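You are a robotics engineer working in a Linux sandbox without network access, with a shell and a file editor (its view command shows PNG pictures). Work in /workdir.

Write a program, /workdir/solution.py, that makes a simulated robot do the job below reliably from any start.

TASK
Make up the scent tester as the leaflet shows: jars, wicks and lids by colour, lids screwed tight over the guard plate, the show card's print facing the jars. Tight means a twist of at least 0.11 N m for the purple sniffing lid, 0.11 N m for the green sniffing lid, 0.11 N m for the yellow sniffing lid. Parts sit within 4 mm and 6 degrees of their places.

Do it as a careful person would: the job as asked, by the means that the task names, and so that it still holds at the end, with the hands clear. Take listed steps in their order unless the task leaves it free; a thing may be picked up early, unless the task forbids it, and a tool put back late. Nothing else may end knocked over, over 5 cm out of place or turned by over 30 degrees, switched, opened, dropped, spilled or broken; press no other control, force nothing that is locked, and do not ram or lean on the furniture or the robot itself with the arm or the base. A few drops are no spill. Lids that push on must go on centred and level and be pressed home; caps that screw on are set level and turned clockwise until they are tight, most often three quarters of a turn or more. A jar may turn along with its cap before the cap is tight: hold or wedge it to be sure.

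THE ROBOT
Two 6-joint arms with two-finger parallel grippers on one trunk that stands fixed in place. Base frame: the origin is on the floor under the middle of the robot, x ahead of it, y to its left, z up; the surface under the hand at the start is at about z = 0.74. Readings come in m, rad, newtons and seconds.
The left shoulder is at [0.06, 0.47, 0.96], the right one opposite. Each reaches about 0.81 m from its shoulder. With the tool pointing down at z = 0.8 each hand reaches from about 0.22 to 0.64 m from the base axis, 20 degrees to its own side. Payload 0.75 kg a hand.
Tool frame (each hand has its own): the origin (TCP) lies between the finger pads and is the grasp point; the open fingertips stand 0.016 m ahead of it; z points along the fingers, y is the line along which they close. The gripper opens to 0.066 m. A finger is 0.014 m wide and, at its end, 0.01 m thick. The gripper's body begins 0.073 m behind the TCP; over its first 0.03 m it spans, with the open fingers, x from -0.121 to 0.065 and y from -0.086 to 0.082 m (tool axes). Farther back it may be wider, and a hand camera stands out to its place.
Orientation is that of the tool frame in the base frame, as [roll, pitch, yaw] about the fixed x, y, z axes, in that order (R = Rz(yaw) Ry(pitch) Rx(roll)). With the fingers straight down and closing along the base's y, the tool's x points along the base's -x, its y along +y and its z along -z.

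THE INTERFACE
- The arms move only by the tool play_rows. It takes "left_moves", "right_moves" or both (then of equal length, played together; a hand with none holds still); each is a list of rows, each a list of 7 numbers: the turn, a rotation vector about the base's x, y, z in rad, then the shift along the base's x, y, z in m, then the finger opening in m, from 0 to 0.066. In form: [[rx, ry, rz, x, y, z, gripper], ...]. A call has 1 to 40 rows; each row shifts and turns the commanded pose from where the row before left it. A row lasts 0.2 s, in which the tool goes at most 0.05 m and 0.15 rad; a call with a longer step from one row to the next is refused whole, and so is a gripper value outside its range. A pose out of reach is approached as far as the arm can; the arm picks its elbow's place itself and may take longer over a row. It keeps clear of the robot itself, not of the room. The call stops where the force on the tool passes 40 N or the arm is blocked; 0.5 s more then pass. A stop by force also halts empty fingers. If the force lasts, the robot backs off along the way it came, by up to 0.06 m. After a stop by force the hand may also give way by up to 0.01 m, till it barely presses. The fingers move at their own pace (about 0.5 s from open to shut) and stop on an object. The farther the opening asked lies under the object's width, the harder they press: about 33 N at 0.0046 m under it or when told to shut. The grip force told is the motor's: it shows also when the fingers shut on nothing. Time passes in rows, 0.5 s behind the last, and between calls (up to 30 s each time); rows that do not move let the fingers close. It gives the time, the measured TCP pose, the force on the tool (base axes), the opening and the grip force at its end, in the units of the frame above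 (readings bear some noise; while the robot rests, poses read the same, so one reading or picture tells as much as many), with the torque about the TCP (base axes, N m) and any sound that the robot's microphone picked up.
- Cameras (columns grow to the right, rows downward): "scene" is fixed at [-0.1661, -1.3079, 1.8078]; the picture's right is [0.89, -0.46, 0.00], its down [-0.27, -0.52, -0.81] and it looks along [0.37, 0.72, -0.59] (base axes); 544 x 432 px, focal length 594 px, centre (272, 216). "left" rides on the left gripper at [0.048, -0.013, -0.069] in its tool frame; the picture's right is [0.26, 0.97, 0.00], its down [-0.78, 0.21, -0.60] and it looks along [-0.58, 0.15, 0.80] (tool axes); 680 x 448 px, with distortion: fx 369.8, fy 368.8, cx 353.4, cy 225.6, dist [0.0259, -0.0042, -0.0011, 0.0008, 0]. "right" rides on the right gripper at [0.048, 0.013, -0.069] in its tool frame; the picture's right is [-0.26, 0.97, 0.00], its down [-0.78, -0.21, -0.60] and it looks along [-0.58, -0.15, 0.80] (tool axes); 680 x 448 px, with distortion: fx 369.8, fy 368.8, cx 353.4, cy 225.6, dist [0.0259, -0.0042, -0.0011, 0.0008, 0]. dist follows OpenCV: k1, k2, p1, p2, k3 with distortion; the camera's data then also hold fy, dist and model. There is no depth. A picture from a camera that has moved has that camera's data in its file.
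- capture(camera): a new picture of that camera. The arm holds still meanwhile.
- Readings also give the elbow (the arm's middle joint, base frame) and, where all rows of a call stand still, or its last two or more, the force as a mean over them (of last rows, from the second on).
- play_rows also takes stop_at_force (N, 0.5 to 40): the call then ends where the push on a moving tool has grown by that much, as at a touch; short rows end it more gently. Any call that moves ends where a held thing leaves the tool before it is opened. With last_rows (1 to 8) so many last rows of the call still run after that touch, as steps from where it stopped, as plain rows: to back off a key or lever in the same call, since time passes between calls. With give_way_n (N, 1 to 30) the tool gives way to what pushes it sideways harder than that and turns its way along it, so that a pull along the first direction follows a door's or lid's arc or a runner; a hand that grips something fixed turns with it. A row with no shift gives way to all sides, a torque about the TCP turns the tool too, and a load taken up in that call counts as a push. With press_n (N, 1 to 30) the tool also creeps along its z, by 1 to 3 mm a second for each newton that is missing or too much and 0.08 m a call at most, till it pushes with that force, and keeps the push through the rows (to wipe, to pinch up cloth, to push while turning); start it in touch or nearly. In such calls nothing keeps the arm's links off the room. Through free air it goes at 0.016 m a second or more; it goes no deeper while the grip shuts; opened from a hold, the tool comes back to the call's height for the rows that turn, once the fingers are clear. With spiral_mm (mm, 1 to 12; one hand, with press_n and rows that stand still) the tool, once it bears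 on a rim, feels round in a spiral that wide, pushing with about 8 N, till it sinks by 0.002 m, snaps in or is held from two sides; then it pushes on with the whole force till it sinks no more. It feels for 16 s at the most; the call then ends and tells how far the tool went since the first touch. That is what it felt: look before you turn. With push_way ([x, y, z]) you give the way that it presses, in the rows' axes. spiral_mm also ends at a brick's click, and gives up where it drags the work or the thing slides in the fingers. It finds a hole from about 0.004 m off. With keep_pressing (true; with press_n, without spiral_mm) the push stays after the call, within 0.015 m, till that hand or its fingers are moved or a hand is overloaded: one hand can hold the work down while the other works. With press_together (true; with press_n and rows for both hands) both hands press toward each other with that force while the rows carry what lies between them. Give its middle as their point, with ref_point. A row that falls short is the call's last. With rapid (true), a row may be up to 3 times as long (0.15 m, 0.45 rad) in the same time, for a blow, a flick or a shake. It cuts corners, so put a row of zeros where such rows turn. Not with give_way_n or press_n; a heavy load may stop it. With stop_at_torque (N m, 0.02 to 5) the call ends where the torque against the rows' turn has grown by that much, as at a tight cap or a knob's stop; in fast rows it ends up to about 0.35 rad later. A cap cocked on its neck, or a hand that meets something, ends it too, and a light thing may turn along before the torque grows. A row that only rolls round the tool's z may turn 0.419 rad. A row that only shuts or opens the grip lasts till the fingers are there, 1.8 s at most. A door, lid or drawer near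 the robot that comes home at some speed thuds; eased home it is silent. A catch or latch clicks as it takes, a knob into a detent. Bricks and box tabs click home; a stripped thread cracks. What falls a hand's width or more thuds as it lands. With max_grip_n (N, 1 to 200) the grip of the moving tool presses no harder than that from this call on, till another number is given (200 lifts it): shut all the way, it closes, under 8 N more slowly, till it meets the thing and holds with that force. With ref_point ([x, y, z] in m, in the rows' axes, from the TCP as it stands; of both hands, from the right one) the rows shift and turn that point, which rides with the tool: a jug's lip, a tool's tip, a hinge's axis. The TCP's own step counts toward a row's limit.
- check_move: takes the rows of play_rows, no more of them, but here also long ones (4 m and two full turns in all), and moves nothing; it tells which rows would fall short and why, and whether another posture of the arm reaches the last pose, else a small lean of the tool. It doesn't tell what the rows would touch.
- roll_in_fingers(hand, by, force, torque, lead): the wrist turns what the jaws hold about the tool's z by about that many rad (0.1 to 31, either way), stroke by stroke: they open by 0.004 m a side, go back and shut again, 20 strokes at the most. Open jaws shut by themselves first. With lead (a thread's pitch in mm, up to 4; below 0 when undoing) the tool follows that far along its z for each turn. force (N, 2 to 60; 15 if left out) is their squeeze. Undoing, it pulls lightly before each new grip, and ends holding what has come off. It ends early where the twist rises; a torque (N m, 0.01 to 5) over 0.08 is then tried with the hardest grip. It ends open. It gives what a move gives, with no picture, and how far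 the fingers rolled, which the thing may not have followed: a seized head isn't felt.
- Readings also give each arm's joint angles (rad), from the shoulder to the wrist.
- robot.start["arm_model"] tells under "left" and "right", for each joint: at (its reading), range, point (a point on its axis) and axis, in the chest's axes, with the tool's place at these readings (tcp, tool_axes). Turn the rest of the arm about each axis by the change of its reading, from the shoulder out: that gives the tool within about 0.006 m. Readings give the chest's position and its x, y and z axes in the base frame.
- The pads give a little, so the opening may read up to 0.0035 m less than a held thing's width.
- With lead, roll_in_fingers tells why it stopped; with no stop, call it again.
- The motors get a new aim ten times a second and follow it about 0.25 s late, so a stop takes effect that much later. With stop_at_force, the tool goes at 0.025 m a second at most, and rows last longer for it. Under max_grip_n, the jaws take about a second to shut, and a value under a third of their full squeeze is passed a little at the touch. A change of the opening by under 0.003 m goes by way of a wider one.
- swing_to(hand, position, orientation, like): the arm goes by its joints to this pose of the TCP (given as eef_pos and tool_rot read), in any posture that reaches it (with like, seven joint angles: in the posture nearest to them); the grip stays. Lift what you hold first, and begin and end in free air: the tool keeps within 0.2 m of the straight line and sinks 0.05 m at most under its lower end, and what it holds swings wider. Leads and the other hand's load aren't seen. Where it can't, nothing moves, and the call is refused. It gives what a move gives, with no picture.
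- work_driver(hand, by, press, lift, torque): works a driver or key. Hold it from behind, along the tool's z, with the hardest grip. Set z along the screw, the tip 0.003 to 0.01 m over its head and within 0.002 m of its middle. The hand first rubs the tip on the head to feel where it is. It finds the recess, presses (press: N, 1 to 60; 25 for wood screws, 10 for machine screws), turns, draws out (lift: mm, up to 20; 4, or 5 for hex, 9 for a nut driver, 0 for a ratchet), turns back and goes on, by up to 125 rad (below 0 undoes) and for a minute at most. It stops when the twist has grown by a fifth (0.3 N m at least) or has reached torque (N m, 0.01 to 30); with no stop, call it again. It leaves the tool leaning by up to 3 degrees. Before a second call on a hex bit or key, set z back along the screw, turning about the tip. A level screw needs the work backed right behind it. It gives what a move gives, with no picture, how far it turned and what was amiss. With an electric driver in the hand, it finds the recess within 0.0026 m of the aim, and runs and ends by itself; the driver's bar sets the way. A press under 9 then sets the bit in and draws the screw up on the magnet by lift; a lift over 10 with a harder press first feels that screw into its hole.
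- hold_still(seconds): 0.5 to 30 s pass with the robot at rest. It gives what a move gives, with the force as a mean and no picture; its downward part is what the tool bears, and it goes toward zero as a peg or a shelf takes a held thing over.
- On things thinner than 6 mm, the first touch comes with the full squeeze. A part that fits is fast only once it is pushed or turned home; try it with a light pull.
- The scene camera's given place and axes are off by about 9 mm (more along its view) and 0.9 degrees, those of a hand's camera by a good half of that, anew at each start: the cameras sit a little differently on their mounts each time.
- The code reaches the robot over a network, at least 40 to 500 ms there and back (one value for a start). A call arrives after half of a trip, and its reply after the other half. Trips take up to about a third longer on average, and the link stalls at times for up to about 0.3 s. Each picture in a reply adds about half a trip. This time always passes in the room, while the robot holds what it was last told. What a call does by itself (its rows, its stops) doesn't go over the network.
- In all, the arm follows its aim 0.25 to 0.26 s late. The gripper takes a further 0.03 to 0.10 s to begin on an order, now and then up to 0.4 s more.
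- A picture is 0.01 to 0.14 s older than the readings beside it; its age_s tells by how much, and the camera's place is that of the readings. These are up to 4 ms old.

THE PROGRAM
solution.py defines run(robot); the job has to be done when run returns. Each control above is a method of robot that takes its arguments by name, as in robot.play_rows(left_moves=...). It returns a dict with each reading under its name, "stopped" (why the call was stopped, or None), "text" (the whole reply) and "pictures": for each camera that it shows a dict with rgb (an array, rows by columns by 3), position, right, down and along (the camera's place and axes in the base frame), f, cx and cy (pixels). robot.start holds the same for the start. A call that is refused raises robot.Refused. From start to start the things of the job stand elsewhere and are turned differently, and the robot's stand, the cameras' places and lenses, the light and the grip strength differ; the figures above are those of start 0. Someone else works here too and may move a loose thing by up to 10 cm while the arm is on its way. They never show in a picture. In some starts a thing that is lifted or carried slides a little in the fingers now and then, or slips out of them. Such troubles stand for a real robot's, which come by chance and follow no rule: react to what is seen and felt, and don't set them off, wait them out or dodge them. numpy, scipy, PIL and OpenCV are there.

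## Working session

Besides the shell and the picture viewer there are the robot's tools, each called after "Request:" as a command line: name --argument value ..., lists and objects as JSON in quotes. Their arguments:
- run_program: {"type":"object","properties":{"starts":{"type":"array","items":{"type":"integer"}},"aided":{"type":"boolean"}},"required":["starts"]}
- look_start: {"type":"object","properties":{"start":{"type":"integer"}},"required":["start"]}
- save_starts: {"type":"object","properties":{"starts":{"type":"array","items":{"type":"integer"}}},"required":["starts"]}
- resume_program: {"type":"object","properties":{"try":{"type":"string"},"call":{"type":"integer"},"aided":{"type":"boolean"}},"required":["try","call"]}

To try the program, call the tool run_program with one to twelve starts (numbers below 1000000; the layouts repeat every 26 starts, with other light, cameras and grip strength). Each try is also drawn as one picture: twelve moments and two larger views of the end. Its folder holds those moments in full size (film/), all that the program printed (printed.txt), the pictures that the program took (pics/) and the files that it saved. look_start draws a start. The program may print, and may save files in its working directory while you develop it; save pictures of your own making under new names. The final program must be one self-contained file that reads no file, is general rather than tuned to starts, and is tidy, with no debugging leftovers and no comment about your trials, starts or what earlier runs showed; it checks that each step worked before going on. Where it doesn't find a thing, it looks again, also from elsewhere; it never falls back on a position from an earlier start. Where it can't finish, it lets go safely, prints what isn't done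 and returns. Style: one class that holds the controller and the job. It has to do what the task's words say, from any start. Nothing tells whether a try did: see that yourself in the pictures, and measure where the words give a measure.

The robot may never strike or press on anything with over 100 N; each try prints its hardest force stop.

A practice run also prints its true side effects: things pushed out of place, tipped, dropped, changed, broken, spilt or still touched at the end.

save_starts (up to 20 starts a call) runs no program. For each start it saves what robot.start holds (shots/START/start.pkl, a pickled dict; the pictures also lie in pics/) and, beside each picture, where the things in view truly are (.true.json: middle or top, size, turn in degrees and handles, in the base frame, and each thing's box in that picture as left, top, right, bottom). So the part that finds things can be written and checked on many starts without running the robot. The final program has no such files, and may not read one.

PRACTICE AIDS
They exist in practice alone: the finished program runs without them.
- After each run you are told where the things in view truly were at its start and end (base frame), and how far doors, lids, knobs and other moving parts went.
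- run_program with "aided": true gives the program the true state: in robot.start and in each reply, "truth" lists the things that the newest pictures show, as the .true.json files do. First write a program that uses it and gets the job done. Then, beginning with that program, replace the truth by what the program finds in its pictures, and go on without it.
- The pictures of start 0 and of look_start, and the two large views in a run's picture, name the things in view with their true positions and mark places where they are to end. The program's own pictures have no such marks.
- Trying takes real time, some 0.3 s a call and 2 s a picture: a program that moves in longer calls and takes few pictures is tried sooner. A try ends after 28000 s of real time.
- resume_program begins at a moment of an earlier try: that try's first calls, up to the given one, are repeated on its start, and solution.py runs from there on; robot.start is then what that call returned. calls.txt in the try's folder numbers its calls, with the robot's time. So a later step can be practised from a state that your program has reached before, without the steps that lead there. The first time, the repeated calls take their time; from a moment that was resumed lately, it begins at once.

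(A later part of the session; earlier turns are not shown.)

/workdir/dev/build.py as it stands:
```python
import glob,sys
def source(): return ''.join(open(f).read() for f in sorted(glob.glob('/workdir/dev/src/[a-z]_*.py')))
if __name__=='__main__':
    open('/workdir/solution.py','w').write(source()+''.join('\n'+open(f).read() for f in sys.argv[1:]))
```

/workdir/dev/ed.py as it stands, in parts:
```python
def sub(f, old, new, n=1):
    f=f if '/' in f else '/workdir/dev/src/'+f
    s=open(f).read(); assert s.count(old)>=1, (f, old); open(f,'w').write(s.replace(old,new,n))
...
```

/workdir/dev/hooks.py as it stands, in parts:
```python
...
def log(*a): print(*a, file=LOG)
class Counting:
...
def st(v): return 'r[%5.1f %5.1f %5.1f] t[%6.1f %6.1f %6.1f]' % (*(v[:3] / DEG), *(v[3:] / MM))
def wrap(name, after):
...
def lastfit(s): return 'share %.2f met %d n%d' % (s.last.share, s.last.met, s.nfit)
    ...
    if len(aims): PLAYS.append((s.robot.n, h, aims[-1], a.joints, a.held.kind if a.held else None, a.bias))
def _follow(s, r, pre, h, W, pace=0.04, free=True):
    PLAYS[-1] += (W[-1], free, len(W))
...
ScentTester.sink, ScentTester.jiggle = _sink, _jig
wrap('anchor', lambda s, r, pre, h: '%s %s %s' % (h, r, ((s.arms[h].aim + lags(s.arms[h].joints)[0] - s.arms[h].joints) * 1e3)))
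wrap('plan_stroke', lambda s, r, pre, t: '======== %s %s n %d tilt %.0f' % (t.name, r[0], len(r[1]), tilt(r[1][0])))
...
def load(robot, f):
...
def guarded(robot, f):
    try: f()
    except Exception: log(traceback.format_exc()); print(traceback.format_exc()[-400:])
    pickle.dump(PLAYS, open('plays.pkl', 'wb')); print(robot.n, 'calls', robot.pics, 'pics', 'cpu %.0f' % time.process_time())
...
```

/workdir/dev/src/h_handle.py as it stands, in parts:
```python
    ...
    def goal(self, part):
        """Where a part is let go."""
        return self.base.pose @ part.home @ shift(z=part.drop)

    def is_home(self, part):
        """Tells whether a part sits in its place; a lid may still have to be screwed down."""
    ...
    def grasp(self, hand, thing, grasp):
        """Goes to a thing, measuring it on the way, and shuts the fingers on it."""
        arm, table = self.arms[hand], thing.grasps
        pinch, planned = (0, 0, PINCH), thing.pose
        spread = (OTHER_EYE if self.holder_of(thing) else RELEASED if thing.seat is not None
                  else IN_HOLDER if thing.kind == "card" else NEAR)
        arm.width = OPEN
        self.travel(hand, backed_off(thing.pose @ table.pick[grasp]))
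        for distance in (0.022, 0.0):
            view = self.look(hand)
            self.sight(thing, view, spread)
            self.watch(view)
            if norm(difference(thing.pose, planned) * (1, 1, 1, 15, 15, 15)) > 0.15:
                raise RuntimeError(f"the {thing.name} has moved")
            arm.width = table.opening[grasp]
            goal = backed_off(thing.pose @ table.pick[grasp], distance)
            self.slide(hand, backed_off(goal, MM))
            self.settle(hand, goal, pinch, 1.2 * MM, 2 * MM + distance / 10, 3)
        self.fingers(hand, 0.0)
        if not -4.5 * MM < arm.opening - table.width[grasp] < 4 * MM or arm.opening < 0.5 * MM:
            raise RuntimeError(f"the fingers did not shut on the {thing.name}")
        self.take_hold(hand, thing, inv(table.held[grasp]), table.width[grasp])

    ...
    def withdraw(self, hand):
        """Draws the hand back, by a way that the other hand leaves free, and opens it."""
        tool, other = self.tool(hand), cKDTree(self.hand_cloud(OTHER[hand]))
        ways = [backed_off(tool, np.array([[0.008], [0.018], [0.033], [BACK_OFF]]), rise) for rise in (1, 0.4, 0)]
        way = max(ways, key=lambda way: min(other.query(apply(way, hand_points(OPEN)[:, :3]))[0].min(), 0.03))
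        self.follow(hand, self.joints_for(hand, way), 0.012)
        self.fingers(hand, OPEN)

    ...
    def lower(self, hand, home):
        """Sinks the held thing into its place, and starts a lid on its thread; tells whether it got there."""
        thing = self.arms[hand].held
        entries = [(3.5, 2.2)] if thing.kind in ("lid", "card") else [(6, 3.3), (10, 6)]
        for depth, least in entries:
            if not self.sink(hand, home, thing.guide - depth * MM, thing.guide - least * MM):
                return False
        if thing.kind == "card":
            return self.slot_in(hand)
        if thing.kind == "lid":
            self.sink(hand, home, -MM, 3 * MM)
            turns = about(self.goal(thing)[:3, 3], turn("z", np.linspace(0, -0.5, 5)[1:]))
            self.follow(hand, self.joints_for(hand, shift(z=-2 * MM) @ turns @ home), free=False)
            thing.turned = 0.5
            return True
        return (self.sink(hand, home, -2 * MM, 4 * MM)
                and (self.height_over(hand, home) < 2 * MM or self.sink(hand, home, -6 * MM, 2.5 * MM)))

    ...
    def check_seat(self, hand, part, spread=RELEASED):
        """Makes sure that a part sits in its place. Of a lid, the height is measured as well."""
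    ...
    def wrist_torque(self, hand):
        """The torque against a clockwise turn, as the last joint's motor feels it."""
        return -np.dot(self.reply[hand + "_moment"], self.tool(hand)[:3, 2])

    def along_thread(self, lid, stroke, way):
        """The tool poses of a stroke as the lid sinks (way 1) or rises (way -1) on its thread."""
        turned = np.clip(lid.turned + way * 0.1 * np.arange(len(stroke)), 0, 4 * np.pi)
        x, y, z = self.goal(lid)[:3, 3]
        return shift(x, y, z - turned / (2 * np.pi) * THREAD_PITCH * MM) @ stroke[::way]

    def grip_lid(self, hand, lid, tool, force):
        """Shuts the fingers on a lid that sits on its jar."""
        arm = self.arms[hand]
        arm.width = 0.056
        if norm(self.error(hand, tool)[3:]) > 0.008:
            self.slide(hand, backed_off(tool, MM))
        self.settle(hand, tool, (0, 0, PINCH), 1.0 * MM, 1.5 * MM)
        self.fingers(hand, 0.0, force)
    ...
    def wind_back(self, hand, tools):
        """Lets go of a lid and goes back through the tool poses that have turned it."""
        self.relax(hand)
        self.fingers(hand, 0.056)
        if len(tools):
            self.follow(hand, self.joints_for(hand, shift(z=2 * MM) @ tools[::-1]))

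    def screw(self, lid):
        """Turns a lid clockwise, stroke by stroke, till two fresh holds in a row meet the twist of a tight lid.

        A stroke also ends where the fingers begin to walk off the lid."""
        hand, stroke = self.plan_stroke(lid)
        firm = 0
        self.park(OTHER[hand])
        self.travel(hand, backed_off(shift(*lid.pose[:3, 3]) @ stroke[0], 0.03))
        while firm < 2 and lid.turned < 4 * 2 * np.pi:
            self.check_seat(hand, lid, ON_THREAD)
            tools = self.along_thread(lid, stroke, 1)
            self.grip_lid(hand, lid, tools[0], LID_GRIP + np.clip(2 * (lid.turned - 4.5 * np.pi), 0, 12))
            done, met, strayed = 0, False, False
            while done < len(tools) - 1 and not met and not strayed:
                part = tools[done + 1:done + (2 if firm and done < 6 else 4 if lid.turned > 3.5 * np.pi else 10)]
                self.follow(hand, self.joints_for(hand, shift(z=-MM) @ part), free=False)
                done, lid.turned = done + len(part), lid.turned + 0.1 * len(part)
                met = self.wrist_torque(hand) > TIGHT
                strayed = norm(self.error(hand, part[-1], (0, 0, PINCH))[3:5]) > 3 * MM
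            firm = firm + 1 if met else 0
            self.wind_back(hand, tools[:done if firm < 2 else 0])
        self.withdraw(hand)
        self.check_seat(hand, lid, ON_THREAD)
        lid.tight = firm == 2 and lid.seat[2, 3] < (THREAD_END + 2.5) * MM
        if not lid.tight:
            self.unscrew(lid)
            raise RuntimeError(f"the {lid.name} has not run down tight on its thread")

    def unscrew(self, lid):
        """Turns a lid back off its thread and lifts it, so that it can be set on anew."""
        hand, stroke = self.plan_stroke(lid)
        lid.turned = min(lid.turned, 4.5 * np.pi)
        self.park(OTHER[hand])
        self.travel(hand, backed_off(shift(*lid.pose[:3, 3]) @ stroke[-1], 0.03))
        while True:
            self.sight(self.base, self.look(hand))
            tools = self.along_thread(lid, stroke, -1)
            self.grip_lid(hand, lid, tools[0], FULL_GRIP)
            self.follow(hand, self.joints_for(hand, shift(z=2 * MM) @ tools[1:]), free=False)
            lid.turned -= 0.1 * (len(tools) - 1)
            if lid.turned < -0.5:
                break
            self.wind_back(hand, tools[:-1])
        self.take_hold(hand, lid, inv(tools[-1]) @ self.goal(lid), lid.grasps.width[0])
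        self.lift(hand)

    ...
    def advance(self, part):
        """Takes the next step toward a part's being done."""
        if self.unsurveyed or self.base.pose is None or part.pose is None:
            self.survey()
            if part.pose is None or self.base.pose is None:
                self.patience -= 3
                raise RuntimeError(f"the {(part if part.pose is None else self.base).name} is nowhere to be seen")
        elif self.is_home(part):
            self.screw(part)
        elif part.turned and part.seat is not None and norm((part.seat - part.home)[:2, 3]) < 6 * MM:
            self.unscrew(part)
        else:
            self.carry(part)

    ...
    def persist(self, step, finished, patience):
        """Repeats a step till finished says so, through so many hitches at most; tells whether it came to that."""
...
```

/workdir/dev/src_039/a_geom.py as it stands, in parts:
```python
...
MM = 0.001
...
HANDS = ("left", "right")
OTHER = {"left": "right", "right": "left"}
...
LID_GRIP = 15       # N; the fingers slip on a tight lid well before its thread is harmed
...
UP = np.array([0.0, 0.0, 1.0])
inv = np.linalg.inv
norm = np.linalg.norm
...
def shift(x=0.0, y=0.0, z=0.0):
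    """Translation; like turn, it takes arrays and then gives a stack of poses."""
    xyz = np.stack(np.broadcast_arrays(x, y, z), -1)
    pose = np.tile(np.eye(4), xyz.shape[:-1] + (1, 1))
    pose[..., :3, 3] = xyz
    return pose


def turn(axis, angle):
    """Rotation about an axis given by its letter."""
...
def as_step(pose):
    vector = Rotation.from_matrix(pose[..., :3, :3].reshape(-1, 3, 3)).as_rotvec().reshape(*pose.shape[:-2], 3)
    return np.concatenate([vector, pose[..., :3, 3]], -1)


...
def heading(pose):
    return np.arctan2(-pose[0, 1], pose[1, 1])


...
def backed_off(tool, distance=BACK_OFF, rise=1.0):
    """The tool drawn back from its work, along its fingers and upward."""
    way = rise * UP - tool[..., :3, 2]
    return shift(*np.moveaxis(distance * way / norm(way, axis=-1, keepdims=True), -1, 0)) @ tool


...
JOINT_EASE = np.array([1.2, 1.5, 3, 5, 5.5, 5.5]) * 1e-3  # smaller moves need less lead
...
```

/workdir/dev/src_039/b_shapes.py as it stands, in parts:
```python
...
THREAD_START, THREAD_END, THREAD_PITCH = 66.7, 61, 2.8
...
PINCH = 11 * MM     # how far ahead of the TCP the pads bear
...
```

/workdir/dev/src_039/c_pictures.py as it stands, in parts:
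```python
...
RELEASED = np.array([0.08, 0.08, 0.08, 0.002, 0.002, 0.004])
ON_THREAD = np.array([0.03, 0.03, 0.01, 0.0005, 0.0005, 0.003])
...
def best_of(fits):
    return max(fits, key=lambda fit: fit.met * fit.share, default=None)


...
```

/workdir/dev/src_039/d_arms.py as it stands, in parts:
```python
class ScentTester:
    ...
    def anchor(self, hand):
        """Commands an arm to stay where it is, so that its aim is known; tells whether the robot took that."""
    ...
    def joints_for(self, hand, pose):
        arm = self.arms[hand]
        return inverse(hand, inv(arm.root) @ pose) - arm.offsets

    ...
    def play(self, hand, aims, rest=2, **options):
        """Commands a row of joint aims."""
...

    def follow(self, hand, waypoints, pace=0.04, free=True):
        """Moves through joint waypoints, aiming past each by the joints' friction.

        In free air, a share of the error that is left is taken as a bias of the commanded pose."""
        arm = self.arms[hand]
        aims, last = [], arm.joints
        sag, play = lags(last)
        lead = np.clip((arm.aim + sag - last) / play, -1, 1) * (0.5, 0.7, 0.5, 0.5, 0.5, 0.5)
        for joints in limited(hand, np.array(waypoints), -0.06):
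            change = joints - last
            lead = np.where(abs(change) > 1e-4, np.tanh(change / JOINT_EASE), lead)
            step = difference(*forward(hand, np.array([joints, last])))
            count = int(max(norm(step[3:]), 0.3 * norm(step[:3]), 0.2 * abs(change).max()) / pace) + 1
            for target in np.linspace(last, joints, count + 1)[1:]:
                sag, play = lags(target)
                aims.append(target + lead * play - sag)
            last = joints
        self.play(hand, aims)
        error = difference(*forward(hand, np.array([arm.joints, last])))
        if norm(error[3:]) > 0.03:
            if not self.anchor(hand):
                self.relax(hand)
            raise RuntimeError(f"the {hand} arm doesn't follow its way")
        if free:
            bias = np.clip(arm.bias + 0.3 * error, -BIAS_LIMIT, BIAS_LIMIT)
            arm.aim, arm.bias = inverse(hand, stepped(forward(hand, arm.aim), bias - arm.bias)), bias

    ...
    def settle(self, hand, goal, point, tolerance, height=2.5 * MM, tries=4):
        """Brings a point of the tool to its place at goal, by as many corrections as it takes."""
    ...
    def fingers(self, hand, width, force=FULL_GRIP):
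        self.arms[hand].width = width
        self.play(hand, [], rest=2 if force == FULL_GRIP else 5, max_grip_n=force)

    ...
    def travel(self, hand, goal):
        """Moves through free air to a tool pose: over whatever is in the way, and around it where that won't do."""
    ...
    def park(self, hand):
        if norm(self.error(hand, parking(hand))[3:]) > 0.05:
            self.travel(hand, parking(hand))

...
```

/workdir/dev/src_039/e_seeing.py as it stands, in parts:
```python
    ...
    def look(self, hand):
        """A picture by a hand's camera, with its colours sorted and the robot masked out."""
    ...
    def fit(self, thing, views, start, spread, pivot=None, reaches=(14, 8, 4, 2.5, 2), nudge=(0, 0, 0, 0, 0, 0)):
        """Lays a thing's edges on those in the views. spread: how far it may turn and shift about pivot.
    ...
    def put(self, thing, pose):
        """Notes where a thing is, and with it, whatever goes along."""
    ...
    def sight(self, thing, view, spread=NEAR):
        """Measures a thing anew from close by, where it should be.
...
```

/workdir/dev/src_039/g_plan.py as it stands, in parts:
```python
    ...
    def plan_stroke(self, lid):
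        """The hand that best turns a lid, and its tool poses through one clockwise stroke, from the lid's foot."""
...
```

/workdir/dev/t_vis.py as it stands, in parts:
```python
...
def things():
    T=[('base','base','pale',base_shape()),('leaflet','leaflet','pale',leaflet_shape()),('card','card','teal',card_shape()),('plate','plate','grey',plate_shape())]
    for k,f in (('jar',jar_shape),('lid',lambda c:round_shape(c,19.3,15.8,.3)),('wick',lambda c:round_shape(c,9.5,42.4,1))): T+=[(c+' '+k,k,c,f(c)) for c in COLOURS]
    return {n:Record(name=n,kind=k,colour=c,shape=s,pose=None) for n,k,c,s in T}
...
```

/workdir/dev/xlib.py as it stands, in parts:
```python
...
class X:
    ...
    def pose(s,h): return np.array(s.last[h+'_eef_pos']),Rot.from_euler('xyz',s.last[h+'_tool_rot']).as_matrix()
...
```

```bash
cd /workdir/dev; python3 - <<'E'
from ed import sub, between
sub('d_arms.py','''    def follow(self, hand, waypoints, pace=0.04, free=True):
        """Moves through joint waypoints, aiming past each by the joints' friction.

''','''    def follow(self, hand, waypoints, pace=0.04, free=True, lift=1.0):
        """Moves through joint waypoints, aiming past each by the joints' friction; upward, by the share lift of it.

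''')
sub('d_arms.py','''np.tanh(change / JOINT_EASE), lead)
''','''np.tanh(change / JOINT_EASE), lead)
            lead[1] = max(lead[1], -lift)
''')
sub('h_handle.py','''            self.follow(hand, self.joints_for(hand, shift(z=-2 * MM) @ turns @ home), free=False)
''','''            self.twist(hand, shift(z=-2 * MM) @ turns @ home)
''')
sub('h_handle.py','''    def along_thread(self, lid, stroke, way):
        """The tool poses of a stroke as the lid sinks (way 1) or rises (way -1) on its thread."""
        turned = np.clip(lid.turned + way * 0.1 * np.arange(len(stroke)), 0, 4 * np.pi)
        x, y, z = self.goal(lid)[:3, 3]
        return shift(x, y, z - turned / (2 * np.pi) * THREAD_PITCH * MM) @ stroke[::way]
''','''    def along_thread(self, lid, stroke, way):
        """The tool poses of a stroke as the lid sinks (way 1) or rises (way -1) on its thread."""
        turned = np.clip(lid.turned + way * 0.1 * np.arange(len(stroke)), 0, 4 * np.pi)
        x, y, z = self.goal(lid)[:3, 3]
        heights = z - turned / (2 * np.pi) * THREAD_PITCH * MM
        raised = max(lid.pose[2, 3] - heights[0] - 2 * MM, 0.0)
        return shift(x, y, heights + raised) @ stroke[::way]

    def twist(self, hand, tools):
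        """Turns a held lid through tool poses. The upper arm is hardly led upward, as that would lift the jar."""
        way = self.joints_for(hand, tools)
        self.follow(hand, way, free=False, lift=min(50 * (way[0, 1] - way[:, 1].min()), 0.6))
''')
sub('h_handle.py','''                self.follow(hand, self.joints_for(hand, shift(z=-MM) @ part), free=False)
''','''                self.twist(hand, shift(z=-MM) @ part)
''')
sub('h_handle.py','''            self.unscrew(lid)
            raise RuntimeError(f"the {lid.name} has not run down tight on its thread")
''','''            self.mend(lid)
            raise RuntimeError(f"the {lid.name} has not run down tight on its thread")

    def mend(self, lid):
        """Presses on a lid that sits badly, as its jar may have ridden up; if it doesn't go home, takes it off."""
        hand, stroke = self.plan_stroke(lid)
        height, over = lid.seat[2, 3], shift(*lid.pose[:3, 3] + 0.016 * UP) @ stroke[len(stroke) // 2]
        self.park(OTHER[hand])
        self.travel(hand, backed_off(over, 0.02))
        self.fingers(hand, 0.012)
        self.settle(hand, over, (0, 0, PINCH), 2 * MM)
        self.play(hand, [], rest=30, press_n=15, push_way=[0, 0, -1])
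        self.anchor(hand)
        self.withdraw(hand)
        view = self.look(hand)
        self.sight(self.base, view)
        self.measure_lid(lid, view)
        if not self.is_home(lid) or lid.seat[2, 3] > height - 1.5 * MM:
            self.unscrew(lid)

    def measure_lid(self, lid, view):
        """Measures a lid that has been moved on its jar, whether it is still where it was or has dropped back."""
        starts = [lid.pose, self.goal(lid), self.base.pose @ lid.home]
        best = best_of([self.fit(lid, [view], start, RELEASED * (1, 1, 0.01, 1, 1, 1)) for start in starts])
        if best.share > 0.5:
            self.put(lid, best.pose)
''')
sub('h_handle.py','''            self.sight(self.base, self.look(hand))
            tools = self.along_thread(lid, stroke, -1)
''','''            view = self.look(hand)
            self.sight(self.base, view)
            self.measure_lid(lid, view)
            tools = self.along_thread(lid, stroke, -1)
''')
sub('h_handle.py','''            self.follow(hand, self.joints_for(hand, shift(z=2 * MM) @ tools[1:]), free=False)
''','''            self.twist(hand, shift(z=MM) @ tools[1:])
''')
sub('h_handle.py','''norm((part.seat - part.home)[:2, 3]) < 6 * MM:
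            self.unscrew(part)''','''norm((part.seat - part.home)[:2, 3]) < 15 * MM:
            self.mend(part)''')
sub('./hooks.py','def _follow(s, r, pre, h, W, pace=0.04, free=True):','def _follow(s, r, pre, h, W, pace=0.04, free=True, lift=1):')
s=open('hooks.py').read()
s=s.replace("wrap('anchor',","wrap('measure_lid', lambda s, r, pre, t, v: '%s %s seat %s' % (t.name, lastfit(s), st(as_step(inv(t.home) @ t.seat @ turn('z', -heading(t.seat))))))\nwrap('mend', lambda s, r, pre, t: t.name); wrap('unscrew', lambda s, r, pre, t: t.name)\nwrap('anchor',")
open('hooks.py','w').write(s)
E
cat > x3.py <<'E'
def truth(s):
    t = s.robot.capture(camera='scene')['truth']; t = t['things'] if isinstance(t, dict) else t
    log('TRUTH', [{k: v for k, v in x.items() if k not in ('box', 'size', 'handles')} for x in t if any(k in x['name'] for k in ('jar', 'lid', 'guard', 'base'))])
def run(robot):
    robot = Counting(robot)
    base = robot.start['clock'] > 900
    s = load(robot, '040_start1047/ck_0353.pkl' if base else '040_start1045/ck_0411.pkl')
    for h in HANDS: s.anchor(h)
    s.arms['right'].width = 0.056
    lid = s.things['green lid']; lid.turned = 12.4; s.put(lid, s.base.pose @ lid.home @ shift(z=0.0015))
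    truth(s)
    def go():
        s.withdraw('right')
        print(s.persist(partial(s.advance, lid), partial(s.is_done, lid), 5))
    guarded(robot, go); truth(s)
E
python3 build.py hooks.py x3.py
```

```text
(no output)
```

Request:
resume_program --try "039_start1045" --call 448 --aided true

```text
start 1045: the program ran to its end; ended at 865 s after 33 calls; force stops 0; side effects: scent wick yellow on the floor; picture: runs/042_start1045/film.png
truly, at the start (base frame, m): tester base middle [0.501, -0.092, 0.754], turned 178.0 degrees; purple scent jar middle [0.673, 0.085, 0.77], turned 76.0 degrees; purple scent wick middle [0.576, 0.174, 0.762], turned 62.0 degrees; green scent jar middle [0.452, 0.105, 0.77], turned -156.0 degrees; green scent wick middle [0.673, 0.159, 0.762], turned 64.0 degrees; yellow scent jar middle [0.546, 0.081, 0.77], turned -143.0 degrees; yellow scent wick middle [0.48, 0.167, 0.762], turned 37.0 degrees; guard plate middle [0.679, -0.161, 0.747], turned -102.0 degrees; teal show card middle [0.687, -0.373, 0.801], turned -88.0 degrees; purple sniffing lid middle [0.526, -0.365, 0.748], turned -124.0 degrees; green sniffing lid middle [0.553, -0.254, 0.748], turned -75.0 degrees; yellow sniffing lid middle [0.469, -0.291, 0.748], turned 78.0 degrees; small left-foot grey bear slipper middle [0.487, 0.361, 0.773], turned -88.0 degrees; small right-foot purple rabbit slipper middle [0.488, 0.458, 0.768], turned 85.0 degrees
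truly, at the end (base frame, m): tester base middle [0.501, -0.092, 0.754], turned 178.0 degrees; purple scent jar middle [0.568, -0.084, 0.782], turned -2.0 degrees; purple scent wick middle [0.568, -0.085, 0.788], turned 21.0 degrees; green scent jar middle [0.502, -0.082, 0.782], turned 177.0 degrees; green scent wick middle [0.5, -0.083, 0.788], turned 40.0 degrees; yellow scent jar middle [0.436, -0.08, 0.782], turned 178.0 degrees; yellow scent wick middle [0.25, 0.04, 0.01], turned -85.0 degrees; guard plate middle [0.502, -0.082, 0.792], turned 178.0 degrees; teal show card middle [0.687, -0.373, 0.801], turned -88.0 degrees; purple sniffing lid middle [0.568, -0.084, 0.809], turned -24.0 degrees; green sniffing lid middle [0.502, -0.082, 0.809], turned -55.0 degrees; yellow sniffing lid middle [0.469, -0.291, 0.748], turned 78.0 degrees; small right-foot purple rabbit slipper middle [0.488, 0.458, 0.768], turned 85.0 degrees; small left-foot grey bear slipper middle [0.487, 0.361, 0.773], turned -88.0 degrees; card holder middle [0.688, -0.373, 0.752], turned -88.0 degrees; tester leaflet middle [0.882, -0.128, 0.873], turned -99.0 degrees
True
443 calls 4 pics cpu 3
```

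Request:
resume_program --try "039_start1047" --call 443 --aided true

```text
start 1047: the program ran to its end; ended at 1192 s after 86 calls; force stops 1, the hardest at 40 N; side effects: none; picture: runs/043_start1047/film.png
truly, at the start (base frame, m): tester base middle [0.438, -0.029, 0.754], turned 136.0 degrees; purple scent jar middle [0.641, 0.184, 0.77], turned 30.0 degrees; purple scent wick middle [0.651, 0.266, 0.762], turned 134.0 degrees; green scent jar middle [0.396, 0.13, 0.77], turned 175.0 degrees; green scent wick middle [0.51, 0.161, 0.762], turned 42.0 degrees; yellow scent jar middle [0.429, 0.205, 0.77], turned 98.0 degrees; yellow scent wick middle [0.45, 0.265, 0.762], turned 0.0 degrees; guard plate middle [0.598, 0.017, 0.747], turned -92.0 degrees; teal show card middle [0.617, -0.267, 0.801], turned -98.0 degrees; purple sniffing lid middle [0.437, -0.316, 0.748], turned 14.0 degrees; green sniffing lid middle [0.49, -0.218, 0.748], turned 134.0 degrees; yellow sniffing lid middle [0.403, -0.219, 0.748], turned 120.0 degrees; small left-foot grey bear slipper middle [0.387, 0.461, 0.773], turned -88.0 degrees; purple size ticket middle [0.541, 0.455, 0.767], turned -90.0 degrees; grey size ticket middle [0.577, 0.455, 0.767], turned -90.0 degrees; tester leaflet middle [0.805, 0.07, 0.873], turned -86.0 degrees
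truly, at the end (base frame, m): tester base middle [0.424, -0.038, 0.754], turned 128.0 degrees; purple scent jar middle [0.513, -0.157, 0.774], turned 24.0 degrees; purple scent wick middle [0.517, -0.166, 0.772], turned 27.0 degrees; green scent jar middle [0.432, -0.032, 0.782], turned 128.0 degrees; green scent wick middle [0.432, -0.032, 0.788], turned 19.0 degrees; yellow scent jar middle [0.392, 0.02, 0.782], turned 38.0 degrees; yellow scent wick middle [0.393, 0.021, 0.788], turned -22.0 degrees; guard plate middle [0.513, -0.222, 0.747], turned 111.0 degrees; teal show card middle [0.601, -0.303, 0.801], turned -83.0 degrees; purple sniffing lid middle [0.673, -0.06, 0.748], turned -20.0 degrees; green sniffing lid middle [0.503, -0.297, 0.757], turned -133.0 degrees; yellow sniffing lid middle [0.403, -0.219, 0.748], turned 120.0 degrees; card holder middle [0.601, -0.304, 0.752], turned -83.0 degrees; small left-foot grey bear slipper middle [0.387, 0.461, 0.773], turned -88.0 degrees; small right-foot purple rabbit slipper middle [0.388, 0.558, 0.768], turned 85.0 degrees; shallow shelf board middle [0.531, -0.638, 0.753], turned -90.0 degrees
Hitch: the base isn't where it was.
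Hitch: the green lid isn't where it was.
Hitch: the green lid won't go into its place.
Hitch: the green lid won't go into its place.
Hitch: the green lid isn't where it was.
False
438 calls 21 pics cpu 17
```

```bash
cd /workdir/runs; for r in 042_start1045 043_start1047; do grep TRUTH $r/log.txt | head -1 | cut -c1-1500; done; sed -E 's/ +/ /g; s/\.00//g; s/\[ /[/g' 042_start1045/log.txt | grep -v TRUTH | cut -c1-150; head -3 042_start1045/calls.txt; grep -n "" 042_start1045/calls.txt | sed -n '446,452p'
```

```text
TRUTH [{'name': 'tester base', 'centre': [0.501, -0.092, 0.754], 'yaw': 178.0, 'tilt': 0, 'foot_top_z': [0.74, 0.768]}, {'name': 'purple scent jar', 'centre': [0.567, -0.084, 0.782], 'yaw': -2.0, 'tilt': 0, 'foot_top_z': [0.752, 0.813]}, {'name': 'green scent jar', 'centre': [0.502, -0.083, 0.782], 'yaw': 178.0, 'tilt': 0, 'foot_top_z': [0.752, 0.813]}, {'name': 'yellow scent jar', 'centre': [0.436, -0.08, 0.782], 'yaw': 177.0, 'tilt': 0, 'foot_top_z': [0.752, 0.813]}, {'name': 'guard plate', 'centre': [0.503, -0.082, 0.792], 'yaw': 179.0, 'tilt': 0, 'foot_top_z': [0.785, 0.799]}, {'name': 'purple sniffing lid', 'centre': [0.567, -0.084, 0.809], 'yaw': -25.0, 'tilt': 0, 'foot_top_z': [0.801, 0.817]}, {'name': 'green sniffing lid', 'centre': [0.502, -0.083, 0.809], 'yaw': -7.0, 'tilt': 0, 'foot_top_z': [0.801, 0.817]}, {'name': 'yellow sniffing lid', 'centre': [0.469, -0.291, 0.748], 'yaw': 78.0, 'tilt': 0, 'foot_top_z': [0.74, 0.756]}]
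TRUTH [{'name': 'tester base', 'centre': [0.424, -0.038, 0.754], 'yaw': 128.0, 'tilt': 0, 'foot_top_z': [0.74, 0.768]}, {'name': 'purple scent jar', 'centre': [0.512, -0.157, 0.774], 'yaw': 23.0, 'tilt': 90, 'foot_top_z': [0.754, 0.794]}, {'name': 'green scent jar', 'centre': [0.432, -0.031, 0.782], 'yaw': 128.0, 'tilt': 0, 'foot_top_z': [0.752, 0.813]}, {'name': 'yellow scent jar', 'centre': [0.392, 0.02, 0.782], 'yaw': 38.0, 'tilt': 0, 'foot_top_z': [0.752, 0.813]}, {'name': 'guard plate', 'centre': [0.511, -0.222, 0.747], 'yaw': 110.0, 'tilt': 0, 'foot_top_z': [0.74, 0.754]}, {'name': 'purple sniffing lid', 'centre': [0.673, -0.06, 0.748], 'yaw': -20.0, 'tilt': 180, 'foot_top_z': [0.74, 0.756]}, {'name': 'green sniffing lid', 'centre': [0.452, -0.224, 0.748], 'yaw': 143.0, 'tilt': 0, 'foot_top_z': [0.74, 0.756]}, {'name': 'yellow sniffing lid', 'centre': [0.403, -0.219, 0.748], 'yaw': 120.0, 'tilt': 0, 'foot_top_z': [0.74, 0.756]}]
 413 p0 822.6 anchor left True [-0.25 -0.78 0.51 0.32 1.22 -0.34]
 414 p0 823.5 anchor right True [0.69 0.25 -0.84 -0.29 2.02 0.69]
 417 p1 827.1 fingers 66.0 -> 66.0 0.0N
 417 p1 827.1 plan_stroke ======== green lid right n 51 tilt 0
 418 p1 828.8 travel right r[-0.1 0.0 -0.1] t[-0.4 -0.3 2.3] q[0.74 1.01 0.62 -0.05 1.48 -2.55]
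 419 p2 828.8 sight base share 0.99 met 185 n1 r[0.0 -0.1 0.1] t[-0.5 0.1 -0.0]
 419 p2 828.8 sight green lid share 1 met 65 n2 r[0.2 0.7 0.0] t[0.8 -0.1 -0.3] seat r[-0.2 -0.7 0.0] t[-0.8 0.1 1.2]
 420 p2 831.1 slide r[0.0 -0.1 -0.0] t[-1.1 -0.3 0.7] Fz 2
 423 p2 834.8 settle r[0.4 -0.3 -0.1] t[-0.3 0.8 -0.4]
 424 p2 837.4 fingers 0.0 -> 37.6 16.1N
 425 p2 839.1 wrist_torque 0.12 turned 12.7 g 16 p [1.10 -0.30 8.10]
 426 p2 840.7 wrist_torque 0.14 turned 13.0 g 16 p [1.10 -0.20 10.60]
 427 p2 842.3 wrist_torque 0.43 turned 13.3 g 16 p [0.40 -1.10 9.90]
 429 p2 844.6 fingers 56.0 -> 55.4 0.0N
 431 p3 847.4 sight base share 1 met 116 n1 r[-0.0 -0.0 0.0] t[-0.1 -0.2 0.2]
 431 p3 847.4 sight green lid share 0.99 met 60 n2 r[-0.2 -0.5 -0.0] t[-0.6 0.2 -0.6] seat r[0.0 -0.1 -0.0] t[-0.2 -0.1 0.7]
 433 p3 850.4 settle r[-0.2 0.3 -0.2] t[-0.2 -0.2 -1.3]
 434 p3 853.0 fingers 0.0 -> 38.7 12.8N
 435 p3 854.3 wrist_torque 0.23 turned 13.4 g 12 p [-0.60 -0.30 11.50]
 436 p3 855.5 wrist_torque 0.12 turned 13.5 g 14 p [-1.10 -0.40 11.60]
 437 p3 856.9 wrist_torque 0.26 turned 13.6 g 13 p [-1.20 -0.30 11.20]
 438 p3 858.2 wrist_torque 0.40 turned 13.7 g 14 p [-1.50 -0 10.60]
 440 p3 860.4 fingers 56.0 -> 56.0 0.0N
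 442 p3 863.9 fingers 66.0 -> 65.8 0.1N
 443 p4 863.9 sight base share 0.96 met 196 n1 r[-0.0 0.0 -0.0] t[0.2 -0.0 0.1]
 443 p4 863.9 sight green lid share 1 met 65 n2 r[0.2 0.1 -0.0] t[0.5 -0.2 0.5] seat r[-0.2 -0.3 0.0] t[-0.7 0.0 1.2]
 443 p4 863.9 advance CK green lid done True cpu 3
1 1.7 s swing_to
2 2.5 s swing_to
3 5.2 s play_rows
446:446 816.0 s play_rows
447:447 820.1 s play_rows
448:448 820.2 s capture
449:449 821.8 s play_rows
450:450 822.6 s swing_to
451:451 823.5 s swing_to
452:452 823.6 s capture
```

```bash
cd /workdir/dev; cat > x3.py <<'E'
def truth(s, tag):
    t = s.robot.capture(camera='scene')['truth']; t = t['things'] if isinstance(t, dict) else t
    log('TRUTH', tag, ' '.join('%s:%.0f/%d' % (x['name'][0] + x['name'][-3:], x['centre'][2] * 1e3, x['tilt']) for x in t if any(k in x['name'] for k in ('jar', 'sniff', 'guard'))), [(x['centre'], x['yaw']) for x in t if 'base' in x['name']])
def wedge(s, lid, rise):
    hand, stroke = s.plan_stroke(lid)
    s.travel(hand, backed_off(shift(*lid.pose[:3, 3]) @ stroke[0], 0.03))
    s.check_seat(hand, lid, ON_THREAD)
    tools = s.along_thread(lid, stroke, 1)
    s.grip_lid(hand, lid, tools[0], LID_GRIP)
    s.follow(hand, s.joints_for(hand, shift(z=rise * MM) @ tools[:1]), pace=0.005, free=False)
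    s.follow(hand, s.joints_for(hand, shift(z=rise * MM) @ tools[1:4]), free=False); s.wrist_torque(hand)
    s.wind_back(hand, shift(z=rise * MM) @ tools[:3]); s.withdraw(hand)
def run(robot):
    robot = Counting(robot)
    s = load(robot, '040_start1045/ck_0411.pkl')
    lid = s.things['green lid']
    def go():
        print(s.persist(partial(s.advance, lid), partial(s.is_done, lid), 5))
        for rise in (5, 8, 11, 7):
            lid.tight = False; wedge(s, lid, rise); truth(s, 'wedged %d' % rise)
            print(s.persist(partial(s.advance, lid), partial(s.is_done, lid), 5)); truth(s, 'after')
    guarded(robot, go)
E
python3 build.py hooks.py x3.py
```

```text
(no output)
```

Request:
resume_program --try "040_start1045" --call 411 --aided true

```text
start 1045: the program ran to its end; ended at 1809 s after 549 calls; force stops 0; side effects: none; picture: runs/044_start1045/film.png
truly, at the start (base frame, m): tester base middle [0.501, -0.092, 0.754], turned 178.0 degrees; purple scent jar middle [0.673, 0.085, 0.77], turned 76.0 degrees; purple scent wick middle [0.576, 0.174, 0.762], turned 62.0 degrees; green scent jar middle [0.452, 0.105, 0.77], turned -156.0 degrees; green scent wick middle [0.673, 0.159, 0.762], turned 64.0 degrees; yellow scent jar middle [0.546, 0.081, 0.77], turned -143.0 degrees; yellow scent wick middle [0.48, 0.167, 0.762], turned 37.0 degrees; guard plate middle [0.679, -0.161, 0.747], turned -102.0 degrees; teal show card middle [0.687, -0.373, 0.801], turned -88.0 degrees; purple sniffing lid middle [0.526, -0.365, 0.748], turned -124.0 degrees; green sniffing lid middle [0.553, -0.254, 0.748], turned -75.0 degrees; yellow sniffing lid middle [0.469, -0.291, 0.748], turned 78.0 degrees; small left-foot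 grey bear slipper middle [0.487, 0.361, 0.773], turned -88.0 degrees; small right-foot purple rabbit slipper middle [0.488, 0.458, 0.768], turned 85.0 degrees
truly, at the end (base frame, m): tester base middle [0.499, -0.076, 0.754], turned 170.0 degrees; purple scent jar middle [0.566, -0.078, 0.783], turned -10.0 degrees; green scent jar middle [0.501, -0.065, 0.783], turned 170.0 degrees; yellow scent jar middle [0.435, -0.053, 0.782], turned 170.0 degrees; yellow scent wick middle [0.435, -0.055, 0.788], turned 47.0 degrees; guard plate middle [0.502, -0.064, 0.801], turned 169.0 degrees; teal show card middle [0.687, -0.373, 0.801], turned -88.0 degrees; purple sniffing lid middle [0.568, -0.078, 0.81], turned -28.0 degrees; green sniffing lid middle [0.507, -0.065, 0.819], turned 21.0 degrees; yellow sniffing lid middle [0.469, -0.291, 0.748], turned 78.0 degrees; small right-foot purple rabbit slipper middle [0.488, 0.458, 0.768], turned 85.0 degrees; small left-foot grey bear slipper middle [0.487, 0.361, 0.773], turned -88.0 degrees; card holder middle [0.688, -0.373, 0.752], turned -88.0 degrees; tester leaflet middle [0.882, -0.128, 0.873], turned -99.0 degrees; purple size ticket middle [0.641, 0.355, 0.767], turned -90.0 degrees
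True
True
True
Hitch: the fingers did not shut on the green lid.
Hitch: the fingers did not shut on the green lid.
Hitch: the green lid doesn't sit right.
Hitch: the base isn't where it was.
Hitch: the base isn't where it was.
False
Hitch: the green lid doesn't sit right.
Hitch: the green lid doesn't sit right.
Hitch: the green lid doesn't sit right.
Hitch: the green lid doesn't sit right.
Hitch: the green lid isn't where it was.
False
960 calls 91 pics cpu 55
```

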